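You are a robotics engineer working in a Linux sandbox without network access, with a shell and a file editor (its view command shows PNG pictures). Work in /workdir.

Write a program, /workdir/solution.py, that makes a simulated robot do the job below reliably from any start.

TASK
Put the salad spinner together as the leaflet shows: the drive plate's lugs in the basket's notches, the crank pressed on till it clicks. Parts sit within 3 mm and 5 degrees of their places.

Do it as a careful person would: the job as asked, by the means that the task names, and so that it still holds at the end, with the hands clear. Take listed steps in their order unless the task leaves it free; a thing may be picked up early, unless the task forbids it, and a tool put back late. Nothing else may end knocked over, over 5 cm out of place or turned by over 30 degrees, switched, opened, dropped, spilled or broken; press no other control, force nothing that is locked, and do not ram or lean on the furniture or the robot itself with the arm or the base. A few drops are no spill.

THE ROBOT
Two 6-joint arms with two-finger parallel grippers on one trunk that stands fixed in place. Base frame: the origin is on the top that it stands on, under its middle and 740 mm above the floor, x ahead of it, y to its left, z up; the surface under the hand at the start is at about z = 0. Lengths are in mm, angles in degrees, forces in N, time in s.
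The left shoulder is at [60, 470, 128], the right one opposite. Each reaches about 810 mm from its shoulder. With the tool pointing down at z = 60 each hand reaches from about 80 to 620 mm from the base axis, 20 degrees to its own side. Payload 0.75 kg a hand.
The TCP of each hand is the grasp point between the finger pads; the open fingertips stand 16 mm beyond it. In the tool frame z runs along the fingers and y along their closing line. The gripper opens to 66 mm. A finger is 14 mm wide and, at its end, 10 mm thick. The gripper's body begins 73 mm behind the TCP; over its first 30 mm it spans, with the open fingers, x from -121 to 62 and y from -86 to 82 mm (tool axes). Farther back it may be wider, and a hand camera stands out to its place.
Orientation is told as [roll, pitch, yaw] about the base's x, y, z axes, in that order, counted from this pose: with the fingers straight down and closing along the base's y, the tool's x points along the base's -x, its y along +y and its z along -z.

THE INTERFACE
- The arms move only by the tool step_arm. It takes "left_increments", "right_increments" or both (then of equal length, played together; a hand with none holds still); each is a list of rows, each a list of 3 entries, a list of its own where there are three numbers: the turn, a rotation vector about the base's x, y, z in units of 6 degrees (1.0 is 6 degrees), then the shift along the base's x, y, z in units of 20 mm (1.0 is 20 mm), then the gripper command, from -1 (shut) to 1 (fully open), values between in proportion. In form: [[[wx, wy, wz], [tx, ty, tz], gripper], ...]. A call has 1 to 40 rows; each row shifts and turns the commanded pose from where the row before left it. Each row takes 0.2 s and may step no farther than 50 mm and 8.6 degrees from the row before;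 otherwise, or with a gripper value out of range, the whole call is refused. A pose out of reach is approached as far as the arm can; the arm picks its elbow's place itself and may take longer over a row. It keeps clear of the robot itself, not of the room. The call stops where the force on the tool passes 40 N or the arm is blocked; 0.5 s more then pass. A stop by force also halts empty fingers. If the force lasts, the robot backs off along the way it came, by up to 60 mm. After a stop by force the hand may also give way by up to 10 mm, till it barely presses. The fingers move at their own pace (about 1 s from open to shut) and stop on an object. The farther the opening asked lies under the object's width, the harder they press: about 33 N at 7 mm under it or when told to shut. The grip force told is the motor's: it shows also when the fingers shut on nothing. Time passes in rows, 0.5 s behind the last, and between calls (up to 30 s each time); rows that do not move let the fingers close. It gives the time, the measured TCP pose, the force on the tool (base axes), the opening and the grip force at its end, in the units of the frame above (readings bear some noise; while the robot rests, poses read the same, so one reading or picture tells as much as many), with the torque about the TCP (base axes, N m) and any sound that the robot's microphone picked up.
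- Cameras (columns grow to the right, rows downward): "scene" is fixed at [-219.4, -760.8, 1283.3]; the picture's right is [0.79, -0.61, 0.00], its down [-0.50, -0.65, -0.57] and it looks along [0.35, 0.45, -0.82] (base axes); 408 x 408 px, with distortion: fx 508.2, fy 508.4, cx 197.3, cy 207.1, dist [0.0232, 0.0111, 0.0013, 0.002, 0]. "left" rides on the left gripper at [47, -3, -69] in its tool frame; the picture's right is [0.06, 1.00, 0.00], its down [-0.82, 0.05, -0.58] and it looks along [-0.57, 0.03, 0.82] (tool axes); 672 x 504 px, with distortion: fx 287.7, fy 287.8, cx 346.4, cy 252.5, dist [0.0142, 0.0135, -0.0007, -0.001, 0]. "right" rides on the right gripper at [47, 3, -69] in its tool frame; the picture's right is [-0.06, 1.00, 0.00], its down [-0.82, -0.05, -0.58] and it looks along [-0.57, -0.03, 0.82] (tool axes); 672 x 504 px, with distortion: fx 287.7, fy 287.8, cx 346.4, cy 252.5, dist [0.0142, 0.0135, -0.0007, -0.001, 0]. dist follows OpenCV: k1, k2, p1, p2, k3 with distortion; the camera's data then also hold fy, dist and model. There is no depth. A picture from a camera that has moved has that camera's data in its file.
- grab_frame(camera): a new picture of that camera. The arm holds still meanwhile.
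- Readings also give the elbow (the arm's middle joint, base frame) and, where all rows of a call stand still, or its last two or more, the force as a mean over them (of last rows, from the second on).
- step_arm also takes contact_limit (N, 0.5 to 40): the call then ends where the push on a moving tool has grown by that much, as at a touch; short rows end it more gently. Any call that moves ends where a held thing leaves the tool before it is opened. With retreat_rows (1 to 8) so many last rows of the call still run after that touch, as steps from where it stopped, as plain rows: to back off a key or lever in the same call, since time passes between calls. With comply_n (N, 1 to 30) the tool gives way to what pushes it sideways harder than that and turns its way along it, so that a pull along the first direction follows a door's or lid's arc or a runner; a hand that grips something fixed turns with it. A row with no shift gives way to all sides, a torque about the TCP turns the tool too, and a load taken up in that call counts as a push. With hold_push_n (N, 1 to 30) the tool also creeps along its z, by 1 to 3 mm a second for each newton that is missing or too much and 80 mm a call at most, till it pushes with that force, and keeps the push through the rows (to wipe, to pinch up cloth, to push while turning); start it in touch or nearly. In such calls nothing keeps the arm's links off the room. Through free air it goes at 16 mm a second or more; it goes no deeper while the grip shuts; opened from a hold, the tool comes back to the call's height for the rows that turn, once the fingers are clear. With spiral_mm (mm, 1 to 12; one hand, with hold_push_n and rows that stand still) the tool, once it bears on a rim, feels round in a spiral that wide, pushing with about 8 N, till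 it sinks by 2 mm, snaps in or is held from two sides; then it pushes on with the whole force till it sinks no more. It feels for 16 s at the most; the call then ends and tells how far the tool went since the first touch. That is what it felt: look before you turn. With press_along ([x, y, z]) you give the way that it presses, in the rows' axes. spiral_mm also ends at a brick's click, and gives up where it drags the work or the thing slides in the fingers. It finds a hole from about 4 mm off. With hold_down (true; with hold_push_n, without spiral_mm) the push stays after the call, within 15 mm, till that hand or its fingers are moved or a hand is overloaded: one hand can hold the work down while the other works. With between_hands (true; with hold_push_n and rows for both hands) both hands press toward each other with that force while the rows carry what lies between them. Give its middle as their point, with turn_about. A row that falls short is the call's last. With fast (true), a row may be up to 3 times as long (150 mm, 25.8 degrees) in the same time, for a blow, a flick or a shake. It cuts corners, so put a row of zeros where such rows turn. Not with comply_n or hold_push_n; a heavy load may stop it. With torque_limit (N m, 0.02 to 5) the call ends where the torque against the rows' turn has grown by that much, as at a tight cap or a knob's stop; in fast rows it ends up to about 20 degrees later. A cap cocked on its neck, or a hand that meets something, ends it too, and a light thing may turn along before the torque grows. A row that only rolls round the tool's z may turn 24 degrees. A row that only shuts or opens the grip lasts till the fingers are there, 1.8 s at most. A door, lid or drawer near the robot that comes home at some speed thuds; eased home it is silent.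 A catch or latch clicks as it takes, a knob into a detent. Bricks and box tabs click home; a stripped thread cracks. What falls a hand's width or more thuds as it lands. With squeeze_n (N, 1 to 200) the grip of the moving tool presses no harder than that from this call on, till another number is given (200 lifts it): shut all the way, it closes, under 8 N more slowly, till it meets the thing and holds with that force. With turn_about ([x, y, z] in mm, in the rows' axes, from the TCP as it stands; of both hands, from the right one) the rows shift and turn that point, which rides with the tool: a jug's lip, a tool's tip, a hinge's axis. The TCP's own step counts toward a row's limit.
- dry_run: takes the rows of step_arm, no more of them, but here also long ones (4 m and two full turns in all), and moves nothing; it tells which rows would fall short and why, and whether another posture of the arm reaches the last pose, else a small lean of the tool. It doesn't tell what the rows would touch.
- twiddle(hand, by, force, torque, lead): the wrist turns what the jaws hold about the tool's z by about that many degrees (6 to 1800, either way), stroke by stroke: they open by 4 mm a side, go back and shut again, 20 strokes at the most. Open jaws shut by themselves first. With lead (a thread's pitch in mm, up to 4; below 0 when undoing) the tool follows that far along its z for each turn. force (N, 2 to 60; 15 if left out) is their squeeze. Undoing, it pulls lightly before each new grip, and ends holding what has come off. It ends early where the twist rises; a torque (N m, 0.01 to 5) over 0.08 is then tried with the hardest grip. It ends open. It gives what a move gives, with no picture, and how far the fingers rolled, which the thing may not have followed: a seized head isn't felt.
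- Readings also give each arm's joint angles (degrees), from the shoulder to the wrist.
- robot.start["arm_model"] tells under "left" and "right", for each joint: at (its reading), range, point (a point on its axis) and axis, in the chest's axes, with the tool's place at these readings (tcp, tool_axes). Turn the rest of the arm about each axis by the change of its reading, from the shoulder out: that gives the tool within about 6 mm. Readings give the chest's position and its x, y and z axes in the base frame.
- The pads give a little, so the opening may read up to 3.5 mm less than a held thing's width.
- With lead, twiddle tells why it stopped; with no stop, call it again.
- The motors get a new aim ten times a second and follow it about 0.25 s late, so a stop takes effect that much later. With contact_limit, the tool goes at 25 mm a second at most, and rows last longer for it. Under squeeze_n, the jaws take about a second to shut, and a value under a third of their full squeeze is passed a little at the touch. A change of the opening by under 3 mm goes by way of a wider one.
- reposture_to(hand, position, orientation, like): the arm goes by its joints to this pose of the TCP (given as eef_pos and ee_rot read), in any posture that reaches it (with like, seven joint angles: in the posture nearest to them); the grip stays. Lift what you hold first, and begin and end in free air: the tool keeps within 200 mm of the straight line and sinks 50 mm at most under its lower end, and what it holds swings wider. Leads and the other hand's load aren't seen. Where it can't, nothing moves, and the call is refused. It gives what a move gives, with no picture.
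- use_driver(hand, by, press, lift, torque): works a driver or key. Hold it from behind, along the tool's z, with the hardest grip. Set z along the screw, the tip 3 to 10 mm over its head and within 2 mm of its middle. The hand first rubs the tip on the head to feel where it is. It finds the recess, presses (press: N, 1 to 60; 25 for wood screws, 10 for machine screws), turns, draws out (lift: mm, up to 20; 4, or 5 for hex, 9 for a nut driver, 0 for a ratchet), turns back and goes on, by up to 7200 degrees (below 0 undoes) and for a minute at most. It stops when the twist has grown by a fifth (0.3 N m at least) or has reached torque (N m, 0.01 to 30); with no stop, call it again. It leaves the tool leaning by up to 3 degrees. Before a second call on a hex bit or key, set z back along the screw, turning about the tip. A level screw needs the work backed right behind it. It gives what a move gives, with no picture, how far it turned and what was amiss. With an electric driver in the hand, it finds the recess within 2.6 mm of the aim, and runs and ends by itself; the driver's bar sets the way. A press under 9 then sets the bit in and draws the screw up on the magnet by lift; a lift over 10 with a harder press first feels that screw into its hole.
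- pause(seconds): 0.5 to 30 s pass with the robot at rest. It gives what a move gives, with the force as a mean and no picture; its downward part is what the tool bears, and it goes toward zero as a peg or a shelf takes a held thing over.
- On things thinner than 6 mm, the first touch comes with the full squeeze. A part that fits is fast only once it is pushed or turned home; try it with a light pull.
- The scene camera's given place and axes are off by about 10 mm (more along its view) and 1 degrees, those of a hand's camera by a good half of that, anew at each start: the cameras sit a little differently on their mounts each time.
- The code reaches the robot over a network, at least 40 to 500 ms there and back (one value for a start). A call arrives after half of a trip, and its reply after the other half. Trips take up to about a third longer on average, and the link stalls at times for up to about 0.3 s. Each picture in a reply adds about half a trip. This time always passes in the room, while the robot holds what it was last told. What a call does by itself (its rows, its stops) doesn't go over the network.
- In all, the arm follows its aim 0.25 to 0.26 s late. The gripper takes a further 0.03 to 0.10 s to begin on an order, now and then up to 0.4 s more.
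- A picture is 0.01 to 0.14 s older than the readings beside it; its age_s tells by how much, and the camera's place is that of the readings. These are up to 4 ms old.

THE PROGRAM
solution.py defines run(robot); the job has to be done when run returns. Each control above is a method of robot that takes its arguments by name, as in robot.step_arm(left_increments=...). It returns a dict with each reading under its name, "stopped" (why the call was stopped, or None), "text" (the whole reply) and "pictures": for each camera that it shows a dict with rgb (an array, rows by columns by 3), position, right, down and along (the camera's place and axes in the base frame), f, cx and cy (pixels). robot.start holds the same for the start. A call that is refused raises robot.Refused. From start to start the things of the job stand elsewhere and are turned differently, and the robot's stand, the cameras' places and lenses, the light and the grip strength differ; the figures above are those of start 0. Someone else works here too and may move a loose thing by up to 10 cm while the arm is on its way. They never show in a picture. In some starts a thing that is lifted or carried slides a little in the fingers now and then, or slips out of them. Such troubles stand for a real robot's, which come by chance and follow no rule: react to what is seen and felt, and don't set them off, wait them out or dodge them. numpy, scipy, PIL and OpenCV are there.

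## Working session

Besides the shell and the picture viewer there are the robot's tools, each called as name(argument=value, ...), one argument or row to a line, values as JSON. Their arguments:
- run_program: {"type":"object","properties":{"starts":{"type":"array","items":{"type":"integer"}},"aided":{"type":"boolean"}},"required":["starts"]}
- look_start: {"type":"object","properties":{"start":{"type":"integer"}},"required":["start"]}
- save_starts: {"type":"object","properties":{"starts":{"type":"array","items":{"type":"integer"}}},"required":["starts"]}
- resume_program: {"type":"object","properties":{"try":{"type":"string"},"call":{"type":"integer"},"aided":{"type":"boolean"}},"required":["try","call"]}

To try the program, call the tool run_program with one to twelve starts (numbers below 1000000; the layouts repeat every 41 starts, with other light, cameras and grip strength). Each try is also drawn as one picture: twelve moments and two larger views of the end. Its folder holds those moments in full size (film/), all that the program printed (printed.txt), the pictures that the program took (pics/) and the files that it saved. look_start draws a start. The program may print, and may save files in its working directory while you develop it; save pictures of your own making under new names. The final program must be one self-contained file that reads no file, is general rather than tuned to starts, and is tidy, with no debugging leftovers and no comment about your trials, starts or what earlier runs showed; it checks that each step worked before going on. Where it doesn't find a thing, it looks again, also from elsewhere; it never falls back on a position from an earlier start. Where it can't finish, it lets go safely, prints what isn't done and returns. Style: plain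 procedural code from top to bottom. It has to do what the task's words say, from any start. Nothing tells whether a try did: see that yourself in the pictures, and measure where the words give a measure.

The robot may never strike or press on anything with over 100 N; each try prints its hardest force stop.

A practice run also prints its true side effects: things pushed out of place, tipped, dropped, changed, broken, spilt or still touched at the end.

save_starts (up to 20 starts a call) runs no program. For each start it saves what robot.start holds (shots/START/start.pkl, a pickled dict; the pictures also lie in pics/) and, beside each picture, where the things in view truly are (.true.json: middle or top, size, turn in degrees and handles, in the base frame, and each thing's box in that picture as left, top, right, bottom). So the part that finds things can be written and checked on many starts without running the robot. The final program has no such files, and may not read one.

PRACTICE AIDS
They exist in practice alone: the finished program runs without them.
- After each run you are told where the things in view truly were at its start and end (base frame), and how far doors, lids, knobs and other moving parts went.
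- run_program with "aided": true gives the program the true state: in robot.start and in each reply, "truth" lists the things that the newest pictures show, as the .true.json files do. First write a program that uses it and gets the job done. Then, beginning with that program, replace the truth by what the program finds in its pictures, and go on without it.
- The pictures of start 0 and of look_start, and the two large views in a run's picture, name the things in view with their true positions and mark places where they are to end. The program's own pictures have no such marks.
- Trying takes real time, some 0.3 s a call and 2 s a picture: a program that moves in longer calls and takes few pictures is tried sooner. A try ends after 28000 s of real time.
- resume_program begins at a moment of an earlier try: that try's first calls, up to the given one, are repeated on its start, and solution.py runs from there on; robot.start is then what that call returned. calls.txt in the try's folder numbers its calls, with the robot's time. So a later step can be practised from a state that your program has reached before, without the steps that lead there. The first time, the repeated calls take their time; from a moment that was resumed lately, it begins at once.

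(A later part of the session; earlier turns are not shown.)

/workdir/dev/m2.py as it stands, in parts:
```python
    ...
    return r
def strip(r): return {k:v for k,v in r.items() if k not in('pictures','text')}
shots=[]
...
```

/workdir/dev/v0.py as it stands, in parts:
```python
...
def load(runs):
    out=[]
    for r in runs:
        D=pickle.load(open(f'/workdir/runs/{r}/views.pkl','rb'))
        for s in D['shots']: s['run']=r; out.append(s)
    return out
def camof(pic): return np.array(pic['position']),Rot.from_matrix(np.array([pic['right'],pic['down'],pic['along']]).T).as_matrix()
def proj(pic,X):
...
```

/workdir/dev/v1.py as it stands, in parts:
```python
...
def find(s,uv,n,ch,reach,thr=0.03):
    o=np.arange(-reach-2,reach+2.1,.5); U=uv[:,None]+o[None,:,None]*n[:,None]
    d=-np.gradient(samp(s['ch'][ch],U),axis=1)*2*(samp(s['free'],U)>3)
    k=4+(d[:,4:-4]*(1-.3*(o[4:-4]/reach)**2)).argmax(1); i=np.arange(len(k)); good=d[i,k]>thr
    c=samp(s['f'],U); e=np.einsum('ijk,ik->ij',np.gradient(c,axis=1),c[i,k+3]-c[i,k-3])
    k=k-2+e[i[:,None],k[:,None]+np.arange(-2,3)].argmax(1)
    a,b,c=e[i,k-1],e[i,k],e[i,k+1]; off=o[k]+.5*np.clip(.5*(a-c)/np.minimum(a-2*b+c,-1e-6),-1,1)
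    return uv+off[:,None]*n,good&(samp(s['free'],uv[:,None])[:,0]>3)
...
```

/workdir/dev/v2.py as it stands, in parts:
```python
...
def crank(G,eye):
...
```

```bash
mkdir -p /workdir/src; cd /workdir; cat > src/1_base.py <<'E'
"""Put the salad spinner together: basket, drive plate, lid, crank.

The hand cameras find the parts by fitting edge models to their pictures. A
Kalman filter joins these fits into poses of the parts and, with them, into the
errors of the arms' joint readings. One hand carries each part while the other
hand's camera watches it onto its seat. Lengths are in mm, angles in degrees,
poses are 4 x 4 matrices.
"""
import cv2
import numpy as np

HANDS = ('left', 'right')
OTHER = {'left': 'right', 'right': 'left'}
UP = np.array([0., 0., 1.])

# The parts, in the leaflet's order. A part's frame lies on its axis, at its
# underside; x points to a notch, a lug or the crank's knob.
PARTS = ('bowl', 'basket', 'plate', 'lid', 'crank')
BELOW = dict(zip(PARTS[1:], PARTS))
KNOB = 55.1
SOLIDS = {  # upright cylinders: x, radius, bottom, top
    'bowl': [(0, 86, 0, 85)],
    'basket': [(0, 76, 0, 88)],
    'plate': [(0, 76, 0, 8), (0, 7, 8, 46)],
    'lid': [(0, 91, 0, 10), (0, 86, 10, 28), (0, 22, 28, 42)],
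    'crank': [(0, 12, 0, 21), (20, 10, 0, 6), (36, 11, 0, 6), (KNOB, 12, 0, 38)]}
PERIOD = {'basket': 20, 'plate': 90, 'crank': 360}  # turn after which the edges look the same
SEAT = {'basket': 7., 'plate': 83., 'lid': -12.5, 'crank': 43.5}  # height over the part below
TIP_HEIGHT = {'basket': 75., 'plate': 22., 'lid': 29.5, 'crank': 7.5}  # of the gripping fingertips
WIDTH = {'basket': 4., 'plate': 11., 'lid': 43., 'crank': 23.}  # between the gripping fingers
OPENING = {'basket': 30., 'plate': 40., 'lid': 66., 'crank': 44.}
HOVER = {'basket': 95., 'plate': 38., 'lid': 70., 'crank': 35.}  # over the seat, clear of everything
ENTRY = {'basket': 20., 'plate': 10., 'lid': 42., 'crank': 19.}  # over the seat, just short of touch
LET_GO = {'basket': 4., 'plate': -2., 'lid': -3., 'crank': 0.}
BASKET_RIM = 74.

# The arms. Joints: waist, shoulder, elbow, forearm roll, wrist pitch, wrist roll.
SHOULDER = {'left': np.array([60., 470., 128.]), 'right': np.array([60., -470., 128.])}
RISER, STEP, FOREARM, HAND = 300., 59.5, 300., 199.7
UPPER_ARM, BEND = np.hypot(RISER, STEP), np.degrees(np.arctan2(STEP, RISER))
PLAY = np.array([.17, .75, .4, .13, .25, .15])  # by so much friction keeps a joint behind its aim

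# The gripper, in the tool's frame; y counts from a finger's inner face.
FINGER = np.array([[-25.85, 6.77, -49.76], [-1.42, -.04, 17.13], [8.57, .42, 18.2], [16.49, 19.09, -22.67]])
PAD = np.array([2.5, 0., 13.])
FINGER_BALLS = np.array([[3, 4, 11, 7], [3, 6, 1, 10], [1, 8, -12, 14], [-2, 10, -28, 19], [-5, 12, -50, 24.]])
BODY_BALLS = np.array([[-95, 0, -100, 35], [-50, 0, -120, 30], [48, 0, -85, 28], [0, 62, -90, 28],
                       [0, -62, -90, 28], [0, 0, -100, 45], [0, 0, -160, 45.]])

# The filter's state. An arm has six lasting errors of its joint readings, six
# that change as it moves, and six of its camera's mount; a part has six of its pose.
SLOT = {hand: np.arange(18) + 18 * i for i, hand in enumerate(HANDS)}
SLOT.update({name: np.arange(6) + 36 + 6 * i for i, name in enumerate(PARTS)})
SWAY = np.array([.06, .08, .08, .12, .12, .12])
ARM_SPREAD = np.r_[2., 1., 1., 3.5, 2., 2.5, SWAY, .4, .4, .6, .25, .25, .25]
state = np.zeros(66)
covariance = np.diag(np.r_[ARM_SPREAD, ARM_SPREAD, np.ones(30)] ** 2)

anchor = {}  # the pose of each part found, in the base frame or in that of the hand that holds it
holder = {}  # the hand that holds a part
joints, opening, lag, grip_order, told_mount, mount = {}, {}, {}, {}, {}, {}  # by hand
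fitted = ['bowl']  # the parts that are in place
events = set()  # 'click', 'notches'


# ---------------------------------------------------------------- geometry

def rotation(vector):
    return cv2.Rodrigues(np.radians(np.array(vector, float)))[0]


def rotation_vector(turn):
    sine = np.array([turn[2, 1] - turn[1, 2], turn[0, 2] - turn[2, 0], turn[1, 0] - turn[0, 1]]) / 2
    size = np.linalg.norm(sine)
    return np.degrees(sine * np.arctan2(size, (np.trace(turn) - 1) / 2) / max(size, 1e-12))


def about_y(angle):
    return rotation([0, angle, 0])


def about_z(angle):
    return rotation([0, 0, angle])


def frame(position=(0, 0, 0), turn=np.eye(3)):
    pose = np.eye(4)
    pose[:3, :3], pose[:3, 3] = turn, position
    return pose


def inverse(pose):
    return frame(-pose[:3, 3] @ pose[:3, :3], pose[:3, :3].T)


def carried(pose, points):
    return points @ pose[:3, :3].T + pose[:3, 3]


def nudged(pose, change):
    """The pose shifted, and turned about its own origin, in its parent's axes."""
    return frame(pose[:3, 3] + change[:3], rotation(change[3:]) @ pose[:3, :3])


def difference(pose, start):
    """The change that nudges start into pose."""
    return np.r_[pose[:3, 3] - start[:3, 3], rotation_vector(pose[:3, :3] @ start[:3, :3].T)]


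def raised(pose, height):
    return frame(height * UP) @ pose


def backed(pose, distance):
    return pose @ frame(-distance * UP)


def wrapped(angle, period=360):
    return (angle + period / 2) % period - period / 2


def bearing(vector):
    return np.degrees(np.arctan2(vector[1], vector[0]))


def tilt_of(pose):
    return np.degrees(np.arccos(np.clip(pose[2, 2], -1, 1)))


def leaning(pose):
    """The least turn that takes the vertical into the pose's z axis."""
    axis = np.cross(UP, pose[:3, 2])
    return rotation(axis * tilt_of(pose) / max(np.linalg.norm(axis), 1e-9))


def yaw_of(pose):
    return bearing(leaning(pose).T @ pose[:3, 0])


def apart(pose, other):
    return np.linalg.norm(pose[:2, 3] - other[:2, 3])


def unit(vectors):
    return vectors / np.maximum(np.linalg.norm(vectors, axis=-1, keepdims=True), 1e-9)


def aimed(heading, tilt):
    """The tool pointing down, then swung by tilt toward heading; the fingers close across it."""
    return about_z(heading) @ about_y(-tilt) @ np.diag([-1., 1., -1.])


def heading_of(tool):
    return bearing(tool[:3, 1]) - 90


def spread(shift, turn):
    return np.diag(np.r_[np.ones(3) * shift, np.ones(3) * turn] ** 2)


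def solid_distance(name, pose, points, which=slice(None)):
    """How far each point lies outside a part."""
    x, y, z = np.moveaxis(carried(inverse(pose), points), -1, 0)
    return np.min([np.maximum(np.hypot(x - at, y) - radius, np.maximum(bottom - z, z - top))
                   for at, radius, bottom, top in SOLIDS[name][which]], axis=0)


# -------------------------------------------------------------- kinematics

def links(hand, q):
    """The upper arm's corner, the elbow, the wrist, and the tool's pose."""
    waist = about_z(q[0])
    upper, fore = waist @ about_y(q[1]), waist @ about_y(q[1] + q[2])
    corner = SHOULDER[hand] + RISER * upper[:, 2]
    elbow = corner + STEP * upper[:, 0]
    wrist = elbow + FOREARM * fore[:, 2]
    turn = fore @ about_z(q[3]) @ about_y(q[4]) @ about_z(q[5])
    return corner, elbow, wrist, frame(wrist + HAND * turn[:, 2], turn)


def forward(hand, q):
    return links(hand, q)[3]


def joints_for(hand, tool):
    wrist = tool[:3, 3] - HAND * tool[:3, 2] - SHOULDER[hand]
    fold = np.arccos(np.clip((wrist @ wrist - UPPER_ARM ** 2 - FOREARM ** 2) / (2 * UPPER_ARM * FOREARM), -1, 1))
    shoulder = np.degrees(np.arctan2(np.hypot(*wrist[:2]), wrist[2])
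                          - np.arctan2(FOREARM * np.sin(fold), UPPER_ARM + FOREARM * np.cos(fold))) - BEND
    elbow = np.degrees(fold) + BEND
    rest = (about_z(bearing(wrist)) @ about_y(shoulder + elbow)).T @ tool[:3, :3]
    return np.array([bearing(wrist), shoulder, elbow, bearing(rest[:, 2]), tilt_of(rest),
                     bearing([-rest[2, 0], rest[2, 1]])])


def arm_balls(hand, q):
    """Balls (x, y, z, radius) that cover an arm: ten for the fingers, then the rest."""
    corner, elbow, wrist, tool = links(hand, q)
    finger = FINGER_BALLS + [0, opening[hand] / 2, 0, 0]
    local = np.vstack([finger, finger * [1, -1, 1, 1], BODY_BALLS])
    arm = [corner] + [elbow + (wrist - elbow) * share for share in np.linspace(0, 1, 5)]
    return np.c_[np.vstack([carried(tool, local[:, :3]), arm]), np.r_[local[:, 3], [45] * 6]]


# ------------------------------------------------------------------ filter

def joint_errors(hand, x=state):
    return x[SLOT[hand][:6]] + x[SLOT[hand][6:12]]


def true_joints(hand, x=state):
    return joints[hand] + joint_errors(hand, x)


def tool_pose(hand, x=state):
    return forward(hand, true_joints(hand, x))


def camera_pose(hand, x=state):
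    return tool_pose(hand, x) @ nudged(mount[hand], x[SLOT[hand][12:]])


def part_pose(name, x=state):
    pose = nudged(anchor[name], x[SLOT[name]])
    return tool_pose(holder[name], x) @ pose if name in holder else pose


def restart(name, pose, doubt):
    """Drop what is known of a part's pose and begin again from this one."""
    anchor[name] = inverse(tool_pose(holder[name])) @ pose if name in holder else pose
    state[SLOT[name]] = covariance[SLOT[name]] = covariance[:, SLOT[name]] = 0
    loosen(name, doubt)


def loosen(name, doubt):
    covariance[np.ix_(SLOT[name], SLOT[name])] += doubt


def let_sway(hand, travel):
    """The changing errors of an arm's readings fade into new ones as it travels."""
    kept, slot = np.exp(-travel / 200), SLOT[hand][6:12]
    state[slot] *= kept
    covariance[slot] *= kept
    covariance[:, slot] *= kept
    covariance[slot, slot] += (1 - kept ** 2) * SWAY ** 2


def expected(hand, name, x=state):
    """A part's pose in a camera's frame, and how it depends on the state."""
    def seen(values):
        return inverse(camera_pose(hand, values)) @ part_pose(name, values)

    pose, slope = seen(x), np.zeros((6, len(x)))
    for i in set(np.r_[SLOT[hand], SLOT[name], SLOT[holder.get(name, hand)]]):
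        slope[:, i] = difference(seen(x + 1e-3 * (np.arange(len(x)) == i)), pose) * 1e3
    return pose, slope


def surprise(hand, name, seen, noise):
    pose, slope = expected(hand, name)
    miss = difference(seen, pose)
    return miss @ np.linalg.solve(slope @ covariance @ slope.T + noise, miss)


def fuse(hand, name, seen, noise):
    """Take in a part's pose as a camera saw it."""
    if name not in anchor or surprise(hand, name, seen, noise) > 45:
        pose = camera_pose(hand) @ seen
        if name == 'bowl':
            restart(name, frame(pose[:3, 3] * [1, 1, 0]), spread([50, 50, .3], .1))
        else:
            restart(name, pose, spread(30, 15))
    x = state.copy()
    for _ in range(3):
        pose, slope = expected(hand, name, x)
        gain = covariance @ slope.T @ np.linalg.inv(slope @ covariance @ slope.T + noise)
        x = state + gain @ (difference(seen, pose) + slope @ (x - state))
    state[:] = x
    kept = np.eye(len(x)) - gain @ slope
    covariance[:] = kept @ covariance @ kept.T + gain @ noise @ gain.T


E
cat > src/2_vision.py <<'E'
# ------------------------------------------------------------- edge models
# An edge is a row: point (3), tangent (3), colour channel. Seen from outside,
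# the channel is higher on the tangent's left.

GREEN, WHITE, PALE, DARK = range(4)


def edge_rows(points, tangents, channel):
    points = np.array(points, float)
    return np.c_[points, np.broadcast_to(tangents, points.shape), np.full(len(points), channel)]


def circle(radius, height, angles, channel=GREEN, inside=1):
    """A circle's edges at these angles, or at so many; the channel is higher inside (1) or outside (-1)."""
    angles = np.radians(np.arange(angles) * 360 / angles if np.isscalar(angles) else angles)
    out = np.c_[np.cos(angles), np.sin(angles), 0 * angles]
    return edge_rows(radius * out + height * UP, inside * np.cross(UP, out), channel)


def facing(edges, eye, slope=0):
    """Above 0 where a round wall, whose normal rises by slope, faces the eye."""
    normals = unit(edges[:, :3] * [1, 1, 0]) * np.cos(np.radians(slope)) + UP * np.sin(np.radians(slope))
    return (normals * unit(eye - edges[:, :3])).sum(1)


def seen_through(edges, eye, radius, height):
    """Those edges that the eye sees through a round opening above them."""
    share = (height - edges[:, 2:3]) / (eye[2] - edges[:, 2:3])
    crossing = edges[:, :2] + share * (eye[:2] - edges[:, :2])
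    return edges[(np.linalg.norm(crossing, axis=1) < radius) & (eye[2] > height)]


def far_rim(eye, radius, height, bevel, angles, channel=GREEN):
    outer, upper = circle(radius, height - bevel, angles, channel), circle(radius - bevel, height, angles, channel)
    return np.where(facing(outer, eye, 45)[:, None] < 0, upper, outer)[facing(outer, eye) < -.04]


def near_rim(eye, radius, height, angles, channel=GREEN, slope=0):
    edges = circle(radius, height, angles, channel)
    return edges[facing(edges, eye, slope) > .05]


def flanks(eye, radius, low, high, channel=GREEN, flare=0.):
    """The two straight outlines of a cylinder or cone, whose radius is given at height 0."""
    half = np.degrees(np.arccos(np.clip((radius + flare * eye[2]) / max(np.hypot(*eye[:2]), 1e-6), -1, 1)))
    rows = []
    for side in (1, -1):
        out = about_z(bearing(eye) + side * half)[:, 0]
        along = flare * out + UP
        rows.append(edge_rows(radius * out + np.linspace(low, high, 6)[:, None] * along, side * along, channel))
    return np.vstack(rows)[:12 if half > 25 else 0]


def between_lugs(margin):
    return (np.linspace(margin, 90 - margin, 20) + np.arange(0, 360, 90)[:, None]).ravel()


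def bowl_edges(eye):
    floor = np.vstack([circle(69.1, 3.8, 80), circle(57.9, .1, 80, inside=-1)])
    rim = circle(86, 85, 80, PALE)
    return [circle(19.85, 7.1, 40, WHITE), seen_through(floor, eye, 80, 85), rim[facing(rim, eye, -9) < 0]]


def basket_edges(eye):
    floor = []
    for radius, inside in ((24, 1), (35.9, -1), (40, 1), (52, -1)):
        ring = circle(radius, 2.75, np.arange(10, 360, 20), inside=inside)
        ring[:, 2] *= inside * facing(ring, eye) < 0
        floor.append(ring)
    wall = [circle(radius, height, np.arange(5, 360, 10), inside=inside) for radius, height, inside in
            ((72.6, 74.3, -1), (72, 57, 1), (68.7, 53, -1), (67.3, 33.8, 1), (63.8, 29.9, -1))]
    for radius, height in ((71.65, 68), (67.1, 47)):
        ribs = circle(radius, height, 36)
        out = unit(ribs[:, :3] * [1, 1, 0])
        for side in (1, -1):
            deep = side * ((eye - ribs[:, :3]) * ribs[:, 3:6]).sum(1, keepdims=True) > 0
            wall.append(edge_rows(ribs[:, :3] + 2.2 * side * ribs[:, 3:6] + 2.1 * deep * out,
                                  -side * (.2 * out + UP), GREEN))
    wall = np.vstack(wall)
    return [far_rim(eye, 76, 88, .7, between_lugs(10)), seen_through(np.vstack(floor), eye, 70, 88),
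            seen_through(wall[facing(wall, eye, -11) < -.15], eye, 73, 88),
            near_rim(eye, 59, 0, 60, slope=-12), flanks(eye, 59, 5, 70, flare=.219)]


def plate_edges(eye):
    rim = circle(76, 8, between_lugs(8), WHITE)
    mark = np.vstack([edge_rows([[x, 4 * side, 8] for x in np.linspace(62.5, 73.5, 6)], [-side, 0, 0], GREEN)
                      for side in (1, -1)] + [edge_rows([[60, y, 8] for y in (-1.5, 0, 1.5)], [0, -1, 0], GREEN)])
    marks = [edge_rows(mark[:, :3] @ turn.T, mark[:, 3:6] @ turn.T, GREEN) for turn in map(about_z, (0, 90, 180, 270))]
    return [rim[facing(rim, eye) < .15]] + marks


def lid_edges(eye):
    top = circle(82.5, 27.75, 60, WHITE)
    rings = np.vstack([circle(70.3, 28.4, 90), circle(66.4, 28.4, 90, inside=-1)])
    return [unhidden(rings, eye, 'lid', slice(2, 3)), far_rim(eye, 22, 42, 1.7, 36), near_rim(eye, 22, 28.4, 36),
            flanks(eye, 22, 30, 39), near_rim(eye, 91, 0, 60, WHITE), top[facing(top, eye) < -.5]]


def crank_edges(eye):
    hub = np.vstack([far_rim(eye, 11.9, 20.8, 1.3, 36), near_rim(eye, 11.9, 0, 36), flanks(eye, 11.9, 2, 18)])
    from_knob = eye - [KNOB, 0, 0]
    knob = np.vstack([far_rim(from_knob, 12, 37.6, 3.3, 36, WHITE), flanks(from_knob, 12, 13, 32, WHITE)])
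    knob[:, 0] += KNOB
    arm = np.vstack([edge_rows([[x, side * (7.45 + .054 * x), 5.6 * (side * eye[1] < 7.45 + .054 * eye[0])]
                                for x in np.linspace(14, 54, 14)], [-side, -.054, 0], GREEN) for side in (1, -1)])
    return [unhidden(hub, eye, 'crank', slice(1, 4)), unhidden(knob, eye, 'crank', slice(0, 1)),
            unhidden(arm, eye, 'crank', slice(0, 4, 3))]


def unhidden(edges, eye, name, which):
    """Those edges that lie neither before nor behind these solids of their own part."""
    rays = edges[:, None, :3] + unit(eye - edges[:, :3])[:, None] * np.arange(-60, 90, 2.)[:, None]
    return edges[solid_distance(name, np.eye(4), rays, which).min(1) > 1]


MODELS = {'bowl': bowl_edges, 'basket': basket_edges, 'plate': plate_edges, 'lid': lid_edges, 'crank': crank_edges}


def signature(name):
    """Pairs of points, with their channels, whose contrast shows a part from any side."""
    def pairs(channel, high, low, count, x=0):
        return np.c_[circle(*high, count)[:, :3] + [x, 0, 0], circle(*low, count)[:, :3] + [x, 0, 0],
                     np.full(count, channel)]

    return np.vstack({
        'bowl': [pairs(GREEN, (64, 2), (50, 2), 16), pairs(GREEN, (64, 2), (78, 2), 16),
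                 pairs(WHITE, (13, 7), (27, 7), 10)],
        'basket': [pairs(GREEN, (74, 82), (86, 88), 24), pairs(GREEN, (14, 3), (100, 88), 8)],
        'plate': [pairs(WHITE, (70, 8), (83, 8), 24), pairs(WHITE, (40, 8), (83, 8), 10)],
        'lid': [pairs(GREEN, (68, 28), (59, 28), 16), pairs(GREEN, (68, 28), (77, 28), 16),
                pairs(GREEN, (14, 38), (38, 28), 8)],
        'crank': [pairs(GREEN, (5, 14), (25, 10), 8), pairs(GREEN, (3, 4), (26, 4), 6, 26),
                  pairs(WHITE, (4, 30), (26, 22), 6, KNOB)]}[name])


# ---------------------------------------------------------------- pictures

def pixels(view, points):
    """Where points of the camera's frame show in its picture."""
    depth = np.maximum(points[..., 2], 1e-3)
    x, y = np.clip(points[..., 0] / depth, -3, 3), np.clip(points[..., 1] / depth, -3, 3)
    k1, k2, p1, p2, k3 = view['dist']
    r2 = x * x + y * y
    stretch = 1 + r2 * (k1 + r2 * (k2 + r2 * k3))
    return np.stack([view['f'] * (x * stretch + 2 * p1 * x * y + p2 * (r2 + 2 * x * x)) + view['cx'],
                     view['fy'] * (y * stretch + p1 * (r2 + 2 * y * y) + 2 * p2 * x * y) + view['cy']], -1)


def sample(image, places):
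    rows = places.reshape(len(places), -1, 2).astype(np.float32)
    values = cv2.remap(image, rows, None, cv2.INTER_LINEAR, borderMode=cv2.BORDER_REPLICATE)
    return values.reshape(places.shape[:-1] + image.shape[2:])


def channel_at(image, places, channels):
    return np.take_along_axis(sample(image, places), np.broadcast_to(
        channels.astype(int), places.shape[:-1])[..., None], -1)[..., 0]


def develop(hand, picture, mask_fingers=True):
    """A picture with its colour channels and the area that the hand's own fingers leave free."""
    rgb = cv2.GaussianBlur(picture['rgb'].astype(np.float32), (0, 0), .6)
    red, green, blue = np.moveaxis(rgb, -1, 0)
    total, least, most = red + green + blue + 30, rgb.min(2), rgb.max(2)
    channels = np.dstack([3 * (green - (red + blue) / 2) / total,
                          .5 * np.log(least + 20) + 1.5 * (least + 10) / (most + 10),
                          3 * (blue + 10) / total, -np.log(total + 15)])
    view = dict(picture, hand=hand, smooth=rgb, channels=channels, blurred=cv2.GaussianBlur(channels, (0, 0), 2))
    free = np.zeros(total.shape, np.uint8)
    free[1:-1, 1:-1] = 1
    for side in (1, -1) if mask_fingers else ():
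        root, tip, heel, knuckle = pixels(view, carried(inverse(mount[hand]), finger_corners(hand, side)))
        outline = [root + 3 * (root - tip), tip, heel, knuckle, knuckle + [700 * side, -60], [1500 * side, 1500]]
        cv2.fillPoly(free, [np.int32(outline)], 0)
    view['free'] = cv2.distanceTransform(free, cv2.DIST_L2, 3)
    return view


def finger_corners(hand, side):
    return (FINGER + [0, opening[hand] / 2, 0]) * [1, side, 1]


def hidden(view, name, points):
    """Which points of the camera's frame lie behind the other hand or behind a later part."""
    camera, other = camera_pose(view['hand']), OTHER[view['hand']]
    balls = arm_balls(other, true_joints(other))
    centres, rays = carried(inverse(camera), balls[:, :3]), unit(points)
    along = np.clip(rays @ centres.T, 0, np.linalg.norm(points, axis=1, keepdims=True))
    covered = (np.linalg.norm(along[..., None] * rays[:, None] - centres, axis=2) < balls[:, 3] + 1).any(1)
    track = carried(camera, points[:, None] - rays[:, None] * np.arange(0, 240, 4.)[:, None])
    for later in PARTS[PARTS.index(name) + 1:]:
        if later in anchor:
            covered |= solid_distance(later, part_pose(later), track).min(1) < 1.5
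    return covered


def visible_edges(view, name, pose):
    edges = np.vstack(MODELS[name](inverse(pose)[:3, 3]))
    points = carried(pose, edges[:, :3])
    shown = (sample(view['free'], pixels(view, points)) > 3) & (points[:, 2] > 25) if len(edges) else []
    return edges[shown][~hidden(view, name, points[shown])]


def normals_at(view, points, tangents):
    """Pixels of edge points, and the direction in which their channel falls."""
    places = pixels(view, points)
    along = unit(pixels(view, points + .1 * tangents) - places)
    return places, np.stack([-along[..., 1], along[..., 0]], -1)


def contrasts(view, edges, poses, image='blurred', width=2.5):
    """For each pose, how strongly the picture shows the edges."""
    turns = np.swapaxes(poses[:, :3, :3], 1, 2)
    places, normals = normals_at(view, edges[:, :3] @ turns + poses[:, None, :3, 3], edges[:, 3:6] @ turns)
    fall = (channel_at(view[image], places - width * normals, edges[:, 6])
            - channel_at(view[image], places + width * normals, edges[:, 6]))
    return (np.clip(fall, -.25, .25) * (sample(view['free'], places) > 3)).sum(1)


def find_edges(view, places, normals, channels, reach):
    """Along each normal, the place where its channel falls most, and whether there is one."""
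    steps = np.arange(-reach - 2, reach + 2.1, .5)
    probes = places[:, None] + steps[:, None] * normals[:, None]
    fall = -2 * np.gradient(channel_at(view['channels'], probes, channels[:, None]), axis=1)
    fall *= sample(view['free'], probes) > 3
    row, best = np.arange(len(places)), 4 + (fall * (1 - .3 * (steps / reach) ** 2))[:, 4:-4].argmax(1)
    found = fall[row, best] > .025
    colours = sample(view['smooth'], probes)
    change = np.einsum('ijk,ik->ij', np.gradient(colours, axis=1), colours[row, best + 3] - colours[row, best - 3])
    best += change[row[:, None], best[:, None] + np.arange(-2, 3)].argmax(1) - 2
    before, peak, after = change[row, best - 1], change[row, best], change[row, best + 1]
    offset = steps[best] + .5 * np.clip(.5 * (before - after) / np.minimum(before - 2 * peak + after, -1e-6), -1, 1)
    return places + offset[:, None] * normals, found


def refine(view, edges_for, guess, doubt, reaches):
    """Draw a pose onto the picture's edges: the pose, its information, and the edges met and sought."""
    pose, pull = guess, np.linalg.inv(doubt)
    for reach in reaches:
        edges = edges_for(pose)
        if len(edges) < 15:
            return dict(pose=pose, met=0, sought=len(edges))
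        places, normals = normals_at(view, carried(pose, edges[:, :3]), edges[:, 3:6] @ pose[:3, :3].T)
        targets, found = find_edges(view, places, normals, edges[:, 6], reach)
        for _ in range(3):
            points = carried(pose, edges[:, :3])
            miss = ((targets - pixels(view, points)) * normals).sum(1)
            depth = np.maximum(points[:, 2:], 10)
            push = view['f'] / depth * np.c_[normals, -(normals * points[:, :2] / depth).sum(1)]
            slope = np.c_[push, np.radians(np.cross(points - pose[:3, 3], push))]
            scale = reach / 5
            weighted = slope.T * found / (1 + (miss / scale) ** 2) / (.4 + scale ** 2)
            information = weighted @ slope
            pose = nudged(pose, np.linalg.solve(information + pull, weighted @ miss - pull @ difference(pose, guess)))
    return dict(pose=pose, information=information, met=(found & (np.abs(miss) < 1)).sum(), sought=len(edges))


def search(view, edges, guess, doubt, seed):
    """The pose near a guess that shows the edges best, by rounds of ever narrower random trials."""
    dice, middle = np.random.default_rng(seed), np.zeros(6)
    for _ in range(5):
        changes = dice.multivariate_normal(middle, doubt, 400)
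        best = changes[np.argsort(-contrasts(view, edges, np.array([nudged(guess, c) for c in changes])))[:25]]
        middle, doubt = best[:10].mean(0), np.cov(best.T) + .1 * doubt
    return nudged(guess, best[0])


def calibrate_camera(hand, picture):
    """Find a camera's true mount from the edges of the fingers that it sees."""
    told_mount[hand] = inverse(forward(hand, joints[hand])) @ told_camera(picture)
    view, rows = develop(hand, picture, mask_fingers=False), []
    for side in (1, -1):
        corners = carried(inverse(told_mount[hand]), finger_corners(hand, side))
        for i, shares in enumerate((np.linspace(.15, .96, 24), np.linspace(.15, .85, 6), np.linspace(.04, .8, 16))):
            along = corners[i + 1] - corners[i]
            rows.append(edge_rows(corners[i] + shares[:, None] * along, -side * unit(along), DARK))
    edges, steps = np.vstack(rows), np.arange(-17.6, 18, 1.6)
    shifts = np.array([frame([x, y, z]) for x in steps for y in steps for z in steps])
    guess = shifts[contrasts(view, edges[::2], shifts, width=4).argmax()]
    fit = refine(view, lambda pose: edges, guess, spread(5, .35), (10, 6, 4, 3, 3))
    mount[hand] = told_mount[hand] @ inverse(fit['pose'])
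    return fit['met'] > .6 * fit['sought']


def told_camera(picture):
    axes = np.array([picture['right'], picture['down'], picture['along']]).T
    return frame(picture['position'], rotation(rotation_vector(axes)))


# ----------------------------------------------------------- finding parts

def quality(fit):
    return fit['met'] / (fit['sought'] + 12)


def fit_part(view, name, guess, doubt):
    """Fit a part's model from a close guess, trying each turn about its axis too."""
    def edges_for(pose):
        return visible_edges(view, name, pose)

    reach = np.clip(4.5 * view['f'] / np.linalg.norm(guess[:3, 3]), 4, 12)
    fit = refine(view, edges_for, guess, doubt, (reach, (reach + 3) / 2, 3, 2.5))
    if name in ('basket', 'plate') and fit['met'] > 15:
        turned = [fit['pose'] @ frame(turn=about_z(angle)) for angle in np.arange(-.5, .5, 1.25 / PERIOD[name]) * PERIOD[name]]
        best = turned[contrasts(view, edges_for(fit['pose']), np.array(turned), 'channels', 1.5).argmax()]
        if np.linalg.norm(difference(best, fit['pose'])) > 2:
            fit = max(fit, refine(view, edges_for, best, doubt, (4, 3, 2.5)), key=quality)
    return fit


def track(view, name, guess, doubt):
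    """Fit a part's model near where it is expected."""
    edges = visible_edges(view, name, guess)
    fit = fit_part(view, name, guess, doubt + spread(4, 4))
    for seed in range(3):
        if quality(fit) > .72 or len(edges) < 20:
            break
        start = search(view, edges, guess, doubt + spread(2 + 2 * seed, 1.5 + 2 * seed), seed)
        fit = max(fit, fit_part(view, name, start, spread(6, 6)), key=quality)
    return fit


def seat_height(name):
    return sum(SEAT[part] for part in PARTS[1:PARTS.index(name) + 1])


def detect(view, name):
    """Seek a part all over the work area that a picture shows."""
    to_camera, pairs = inverse(camera_pose(view['hand'])), signature(name)
    ground = np.array(np.meshgrid(np.arange(60, 520, 4.), np.arange(-680, 680, 4.), [0.])).reshape(3, -1).T
    level = seat_height(name) if name in fitted else 5
    spots = [ground + (level + height) * UP for height in (-14, 0, 14)]
    if name not in fitted and fitted[-1] in anchor and name == PARTS[len(fitted)]:
        near = ground[np.linalg.norm(ground[:, :2] - part_pose(fitted[-1])[:2, 3], axis=1) < 110]
        spots += [near + height * UP for height in np.arange(33, seat_height(name) + 40, 14)]
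    spots = np.vstack(spots)
    middles = pixels(view, carried(to_camera, spots + 12 * UP))
    height, width = view['free'].shape
    spots = spots[(np.abs(middles - [width / 2, height / 2]) < [width / 2 + 30, height / 2 + 30]).all(1)]
    if name == 'crank' and len(spots):
        spots = spots[in_batches(lambda some: sample(view['channels'], pixels(view, carried(
            to_camera, some + 12 * UP)))[:, GREEN], spots) > .25]
    if not len(spots):
        return None

    def score(some, turn):
        ends = [pixels(view, carried(to_camera, some[:, None] + pairs[:, i:i + 3] @ turn.T)) for i in (0, 3)]
        high, low = (channel_at(view['blurred'], end, pairs[:, 6]) for end in ends)
        shown = np.minimum(*(sample(view['free'], end) for end in ends)) > 2
        return (np.clip(high - low, -.3, .3) * shown).sum(1) / (shown.sum(1) + 12)

    turns = [about_z(yaw) for yaw in (range(0, 360, 15) if name == 'crank' else [0])]
    scores = np.array([in_batches(lambda some: score(some, turn), spots) for turn in turns])
    best, fits = scores.max(0), []
    while len(fits) < 4 and best.max() > .03:
        i = best.argmax()
        fit = track(view, name, to_camera @ frame(spots[i], turns[scores[:, i].argmax()]), spread([3, 3, 6], 3))
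        pose = inverse(to_camera) @ fit['pose']
        fit['met'] *= tilt_of(pose) < 30 and abs(pose[2, 3] - spots[i, 2]) < 35 and pose[2, 3] > -30
        fits.append(fit)
        if quality(fit) > .72:
            break
        best[np.linalg.norm(spots - spots[i], axis=1) < 25] = 0
    return max(fits, key=quality, default=None)


def in_batches(function, rows):
    return np.concatenate([function(rows[i:i + 4000]) for i in range(0, len(rows), 4000)])


def notch_angle(view, pose):
    """Where a notch lies in the fitted basket's frame, if the far rim shows that clearly."""
    angles = np.arange(360.)
    rim = circle(76, 85.5, angles)
    points = carried(pose, rim[:, :3])
    places = pixels(view, points)
    shown = (facing(rim, inverse(pose)[:3, 3]) < -.15) & (sample(view['free'], places) > 3) & (points[:, 2] > 25)
    shown &= ~hidden(view, 'basket', points)
    if shown.sum() < 80:
        return None
    green = sample(view['channels'], places)[:, GREEN]
    dip = np.median(green[shown]) - green
    depths = []
    for angle in range(0, 180, 20):
        inside = shown & (np.abs(wrapped(angles - angle, 90)) < 4.5)
        depths.append(dip[inside].sum() / (inside.sum() + 3))
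    second, first = np.sort(depths)[-2:]
    return 20 * np.argmax(depths) if first > .1 and first - second > .07 else None


def fit_noise(name, fit):
    """How far a fitted pose may be off: by its edges, and by what the model leaves out."""
    sight, axis, distance = unit(fit['pose'][:3, 3]), fit['pose'][:3, 2], np.linalg.norm(fit['pose'][:3, 3])
    small = name == 'crank'
    noise = np.linalg.inv(fit['information'] + 1e-4 * np.eye(6)) + spread(.1 + .0006 * distance, 1 if small else .25)
    noise[:3, :3] += np.outer(sight, sight) * (distance * (.015 if small else .003)) ** 2
    noise[3:, 3:] += np.outer(axis, axis) * (0 if name in PERIOD else 1e4)
    return noise


def recognise(view, name, anywhere):
    """Look for a part in a picture, where it was or else anywhere, and tell the filter."""
    hand, fit = view['hand'], None
    if name in anchor:
        guess, slope = expected(hand, name)
        fit = track(view, name, guess, slope @ covariance @ slope.T)
        if quality(fit) < .45:
            fit = None
    if fit is None and anywhere and name not in holder:
        fit = detect(view, name)
        if fit is not None and quality(fit) < .58:
            fit = None
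    if fit is None:
        return False
    seen = fit['pose']
    if name == 'basket':
        seen = turned_to_notch(view, seen)
    elif name == 'plate' and name in anchor:
        seen = seen @ frame(turn=about_z(90 * round(yaw_of(inverse(seen) @ guess) / 90)))
    fuse(hand, name, seen, fit_noise(name, fit))
    return True


def turned_to_notch(view, seen):
    """Turn the basket's frame, as seen and as known, so that its x points to a notch."""
    angle = notch_angle(view, seen)
    if angle is not None:
        seen = seen @ frame(turn=about_z(angle))
        events.add('notches')
    if 'basket' in anchor:
        known = inverse(camera_pose(view['hand'])) @ part_pose('basket')
        slip = frame(turn=about_z(10 * round(yaw_of(inverse(known) @ seen) / 10)))
        if angle is None:
            seen = seen @ inverse(slip)
        else:
            anchor['basket'] = anchor['basket'] @ slip
    return seen


def glance(robot, hand, names, anywhere=()):
    """Take a picture with a hand's camera; tell which of these parts it shows."""
    picture = robot.grab_frame(camera=hand)['pictures'][hand]
    joints[hand] = joints_for(hand, told_camera(picture) @ inverse(told_mount[hand]))
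    view = develop(hand, picture)
    return {name for name in names if recognise(view, name, name in anywhere)}


E
cat > src/3_act.py <<'E'
# ---------------------------------------------------------------- planning

def excess(value, low, high, scale):
    return (np.maximum(np.maximum(low - value, value - high), 0) / scale) ** 2


def strain(q):
    """A cost for joints near their limits, for a stretched or folded arm and for a straight wrist."""
    soft = excess(q[1:], [-30, 55, -25, 30, -45], [35, 145, 25, 105, 45], [14, 14, 25, 9, 45])
    hard = excess(q[1:], [-65, 27, -110, 10, -140], [62, 170, 110, 121, 140], 1)
    return soft.sum() + hard.sum()


def clearance(balls, names):
    """The least room between an arm's balls and the table or these parts."""
    rooms = [solid_distance(name, part_pose(name), balls[:, :3]) for name in names
             if name in anchor and name not in holder]
    return (np.min(rooms + [balls[:, 2] - 8], axis=0) - balls[:, 3]).min()


def room_between(balls, others):
    return (np.linalg.norm(balls[:, None, :3] - others[:, :3], axis=2) - balls[:, 3:] - others[:, 3]).min()


def trespass(balls):
    """A cost for leaving the space over the parts: toward the leaflet, the sides or the robot's own post."""
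    x, y, z, radius = balls.T
    front = part_pose('bowl')[0, 3] + 150 if 'bowl' in anchor else 420
    sides = [part_pose(name)[1, 3] for name in anchor if name not in holder]
    return (excess((x + radius - .5 * z).max(), -np.inf, front, 25)
            + excess((y + radius).max(), -np.inf, max([575] + [side + 120 for side in sides]), 12)
            + excess((y - radius)[z < 220].min(initial=0), min([-575] + [side - 130 for side in sides]), np.inf, 25)
            + excess((np.hypot(x, y) - radius).min(), 80, np.inf, 12))


def pose_cost(hand, tool, touching=(), others=()):
    """What speaks against a pose; the fingers may be close to the parts they are touching."""
    q = joints_for(hand, tool)
    balls = arm_balls(hand, q)
    room = min(clearance(balls[10:], PARTS), clearance(balls[:10] + [0, 0, 20 * bool(touching), 0],
                                                      [name for name in PARTS if name not in touching]))
    cost = strain(q) + trespass(balls) + excess(room, 25, np.inf, 7)
    return cost + sum(excess(room_between(balls, other), 55, np.inf, 10) for other in others)


def vantage(hand, point, elevation, distance, others=()):
    """A tool pose from which the camera looks down on a point, about at this angle and distance."""
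    choices = []
    for swing in range(-60, 61, 20):
        for steeper in (-8, 0, 8, 16):
            for under in (2, 12, 22):
                turn = aimed(bearing(point - SHOULDER[hand]) + swing, 55 - elevation - steeper + under)
                for scale in (.85, 1, 1.15):
                    sight = about_y(under - 35)[:, 2] * distance * scale
                    tool = frame(point - turn @ (mount[hand][:3, 3] + sight), turn)
                    fancy = (steeper / 10) ** 2 + ((under - 18) / 14) ** 2 + ((scale - 1) / .2) ** 2
                    choices.append((fancy + strain(joints_for(hand, tool)), tool, fancy))
    choices.sort(key=lambda choice: choice[0])
    return min(choices[:120], key=lambda choice: choice[2] + pose_cost(hand, choice[1], others=others))[1]


def grasp_pose(name, part, heading, tilt, side):
    """The tool's pose on a part: round its middle, or on one side of the basket's rim."""
    turn = aimed(heading, tilt)
    position = side * BASKET_RIM * turn[:, 1] - turn @ PAD
    position[2] = TIP_HEIGHT[name] - (FINGER[1:3] @ turn.T)[:, 2].min()
    return frame(part[:3, 3], leaning(part)) @ frame(position, turn)


def seat_pose(name):
    """Where a part belongs, as the part below it now stands."""
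    below = part_pose(BELOW[name])
    top = {'basket': 7, 'plate': 88, 'lid': 40, 'crank': 50}[name]
    position = carried(below, top * UP) + (SEAT[name] - top) * UP
    return frame(position, about_z(yaw_of(below)))


def knob_cost(angle):
    """A cost for the knob's place, from straight ahead of the fingers: best where the camera sees it."""
    angle = abs(wrapped(angle))
    return 0 if angle > 170 else 100 if angle > 95 else .5 + angle / 45


def plan_carry(name, start, goal, free_turn):
    """The best hand and grasp for taking a part from start to goal."""
    plans = []
    for hand in HANDS:
        for tilt in range(-10, 50, 8):
            for side in (1, -1) if name == 'basket' else (0,):
                ends = []
                for part, back, lift in ((start, 95, 0), (goal, 0, HOVER[name])):
                    ends.append([])
                    for angle in range(0, 360, 15):
                        heading = yaw_of(part) + angle
                        if abs(wrapped(heading - bearing(part[:3, 3] - SHOULDER[hand]))) < 95:
                            tool = grasp_pose(name, part, heading, tilt, side)
                            cost = pose_cost(hand, tool, [name] + fitted) + strain(
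                                joints_for(hand, raised(backed(tool, back), lift)))
                            ends[-1].append((cost, angle, heading))
                for cost, angle, heading in ends[0]:
                    cost += ((tilt - 14) / 20) ** 2 + (knob_cost(angle) if name == 'crank' else 0)
                    plans += [dict(cost=cost + more + (wrapped(last - heading) / 100) ** 2, hand=hand, tilt=tilt,
                                   side=side, heading=heading, last_heading=last)
                              for more, last_angle, last in ends[1] if free_turn or (last_angle - angle) % 90 == 0]
    return min(plans, key=lambda plan: plan['cost'])


# ------------------------------------------------------------------ motion

def take_readings(reply):
    for hand in HANDS:
        roll, pitch, yaw = reply[hand + '_ee_rot']
        turn = about_z(yaw) @ about_y(pitch) @ rotation([roll, 0, 0]) @ aimed(0, 0)
        joints[hand] = joints_for(hand, frame(reply[hand + '_eef_pos'], turn))
        opening[hand] = reply[hand + '_finger_gap']
    if 'snap' in str(reply.get('heard')) or 'click' in str(reply.get('heard')):
        events.add('click')
    for name, hand in list(holder.items()):
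        if opening[hand] < max(1.5, WIDTH[name] - 5) or 'left the tool' in str(reply.get('stopped')):
            print(f'The {name} has left the fingers.')
            del holder[name], anchor[name]


def send(robot, hand, rows):
    """Play rows of (shift, turn); False where the robot stopped early."""
    for first in range(0, len(rows), 40):
        reply = robot.step_arm(**{hand + '_increments': [
            [(row[3:] / 6).tolist(), (row[:3] / 20).tolist(), grip_order[hand]] for row in rows[first:first + 40]]})
        take_readings(reply)
        if reply['stopped']:
            return False
    return True


def follow(robot, hand, path, pressing=False):
    """Lead the tool through poses, with each joint's aim ahead by what friction takes."""
    start, errors, ahead, way = joints[hand], joint_errors(hand), lag[hand], np.zeros(6)
    q, aim, rows = start, forward(hand, start + ahead), []
    ahead = ahead if pressing else np.clip(ahead, -PLAY, PLAY)
    for pose in path:
        target = joints_for(hand, pose) - errors
        moving = np.abs(target - q) > .06
        way, q = np.where(moving, np.sign(target - q), way), np.where(moving, target, q)
        ahead = np.where(moving, way * PLAY, ahead)
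        change = difference(forward(hand, q + ahead), aim)
        count = int(max(np.linalg.norm(change[:3]) / 48, np.linalg.norm(change[3:]) / 8.3)) + 1
        rows += [change / count] * count
        aim = nudged(aim, change)
    finished = send(robot, hand, rows + [np.zeros(6)] * 2)
    behind = q + ahead - joints[hand]
    if not pressing:
        behind = np.where(way * (joints[hand] - start) > .15, way * PLAY, np.clip(behind, -PLAY, PLAY))
    lag[hand] = behind * finished
    let_sway(hand, 5 * np.abs(joints[hand] - start).sum())
    return finished


def line(start, end, pace):
    change = difference(end, start)
    count = int(max(np.linalg.norm(change[:3]) / pace, np.linalg.norm(change[3:]) / 5.5)) + 1
    return [nudged(start, change * (i + 1) / count) for i in range(count)]


def move(robot, hand, poses, pace=25, pressing=False):
    """Go along straight lines through poses."""
    starts = [tool_pose(hand)] + poses
    return follow(robot, hand, [step for pair in zip(starts, poses) for step in line(*pair, pace)], pressing)


def settle(robot, hand, tool, pace=25, tolerance=.8):
    """Go to a pose and correct what is left, sideways above all."""
    for _ in range(4):
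        if not move(robot, hand, [tool], pace):
            return False
        if np.linalg.norm(difference(tool, tool_pose(hand)) * [1, 1, .3, 1, 1, 1]) < tolerance:
            break
    return True


def travel(robot, hand, tool):
    """Take an empty hand to a pose, by as high a way as the things in between ask for."""
    here, other = tool_pose(hand), arm_balls(OTHER[hand], true_joints(OTHER[hand]))
    ways = []
    for height, inward in ((0, 0), (170, 0), (230, 0), (230, 70), (290, 70), (290, 150)):
        ends = [nudged(pose, np.r_[inward * unit(SHOULDER[hand][:2] - pose[:2, 3]), max(0, height - pose[2, 3]), 0, 0, 0])
                for pose in (here, tool)]
        first, last = (joints_for(hand, pose) for pose in ends)
        swing = np.linspace(first, last, int(np.abs(last - first).max() / 4) + 2)[1:]
        path = line(here, ends[0], 30) + [forward(hand, q) for q in swing] + line(ends[1], tool, 30)
        cost = 0
        for pose in path[len(path) > 2:-1]:
            q = joints_for(hand, pose)
            balls = arm_balls(hand, q)
            cost = max(cost, excess(clearance(balls, PARTS), 30, np.inf, 7) + trespass(balls) + strain(q) / 4
                       + excess(room_between(balls, other), 45, np.inf, 10))
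        ways.append((cost + .3 * len(ways), path))
    return follow(robot, hand, min(ways, key=lambda way: way[0])[1])


def set_opening(robot, hand, width):
    grip_order[hand] = float(np.clip(width / 33 - 1, -1, 1))
    send(robot, hand, [np.zeros(6)])


def park(robot, hand):
    """Lift a hand clear, on its own side."""
    side = np.sign(SHOULDER[hand][1])
    travel(robot, hand, frame([290, 400 * side, 270], aimed(-15 * side, -5)))


def look_from(robot, hand, tool, others=()):
    """Take a hand to a pose, with the other one out of its way."""
    other = OTHER[hand]
    if room_between(arm_balls(hand, joints_for(hand, tool)), arm_balls(other, true_joints(other))) < 35:
        park(robot, other)
    return travel(robot, hand, tool)


def look_at(robot, hand, point, elevation, distance):
    other = arm_balls(OTHER[hand], true_joints(OTHER[hand]))
    look_from(robot, hand, vantage(hand, point, elevation, distance, [other]))


def nearer_hand(point):
    return min(HANDS, key=lambda hand: np.linalg.norm(point - SHOULDER[hand]))


# ------------------------------------------------------------------- steps

def survey(robot):
    """Look over the work area with both cameras. This also calibrates the arms."""
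    for hand in HANDS:
        side = np.sign(SHOULDER[hand][1])
        for y, elevation in ((90, 50), (230, 80), (420, 70)):
            look_at(robot, hand, np.array([280, y * side, 20.]), elevation, 320)
            glance(robot, hand, PARTS, [name for name in PARTS if name not in anchor])
    for hand in HANDS:
        covariance[SLOT[hand][:6], SLOT[hand][:6]] += .15 ** 2


def locate(robot, name):
    """Find a part: where it was last seen, then all over the work area."""
    places = [(part_pose(name)[:3, 3], 65)] if name in anchor else []
    if fitted[-1] in anchor:
        places.append((part_pose(fitted[-1])[:3, 3], 60))
    places += [(np.array([x, y, 20.]), elevation) for x, elevation in ((280, 75), (200, 85), (380, 55))
               for y in (200, -200, 420, -420, 1, -1)]
    for point, elevation in places:
        hand = nearer_hand(point)
        look_at(robot, hand, point, elevation, 300)
        if glance(robot, hand, [name], [name]):
            return True
    return False


def watch(robot, hand, name, others):
    """Post a hand's camera beside the spinner and find the part that the next one goes on."""
    below = BELOW[name]
    for elevation in (34, 46, 58):
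        point = part_pose(below)[:3, 3] * [1, 1, 0] + {'basket': 60, 'plate': 90, 'lid': 110, 'crank': 120}[name] * UP
        events.discard('notches')
        look_from(robot, hand, vantage(hand, point, elevation, 255, others))
        before = part_pose(below)
        if glance(robot, hand, [below], [below]) and (name != 'plate' or 'notches' in events):
            align_stack()
            if apart(before, part_pose(below)) < 25:
                return True
    return False


def align_stack():
    """The parts in place move with the topmost."""
    top = part_pose(fitted[-1])
    for name in fitted[:-1]:
        pose = part_pose(name)
        if apart(pose, top) > 8:
            restart(name, frame(np.r_[top[:2, 3], pose[2, 3]], pose[:3, :3]), spread([3, 3, 1], 1))


def pick(robot, name, plan):
    """Close in on a part, looking at each stage, grip it and lift it a little."""
    hand, planned = plan['hand'], part_pose(name)

    def grasp():
        tool = grasp_pose(name, part_pose(name), plan['heading'], plan['tilt'], plan['side'])
        if name == 'basket' and apart(part_pose(name), part_pose('bowl')) < 30:
            tool = raised(tool, np.clip(87 - part_pose(name)[2, 3] - TIP_HEIGHT[name], 0, 6))
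        return tool

    set_opening(robot, hand, 66)
    look_from(robot, hand, backed(grasp(), 95))
    if not glance(robot, hand, [name], [name]):
        return locate(robot, name) and False
    for distance in (30, 0):
        if apart(part_pose(name), planned) > 20:
            break
        if not distance:
            set_opening(robot, hand, OPENING[name])
        aim = grasp()
        if not settle(robot, hand, backed(aim, distance), 20 if distance else 10, 1.2):
            break
        if not glance(robot, hand, [name], [name] * bool(distance)):
            if distance:
                break
        if not distance:
            if apart(grasp(), aim) > 8:
                break
            if np.linalg.norm(difference(grasp(), tool_pose(hand))[:3]) > 2:
                settle(robot, hand, grasp(), 6, 1.2)
            pose = part_pose(name)
            set_opening(robot, hand, 0)
            if not max(1.5, WIDTH[name] - 4) < opening[hand] < WIDTH[name] + 4:
                break
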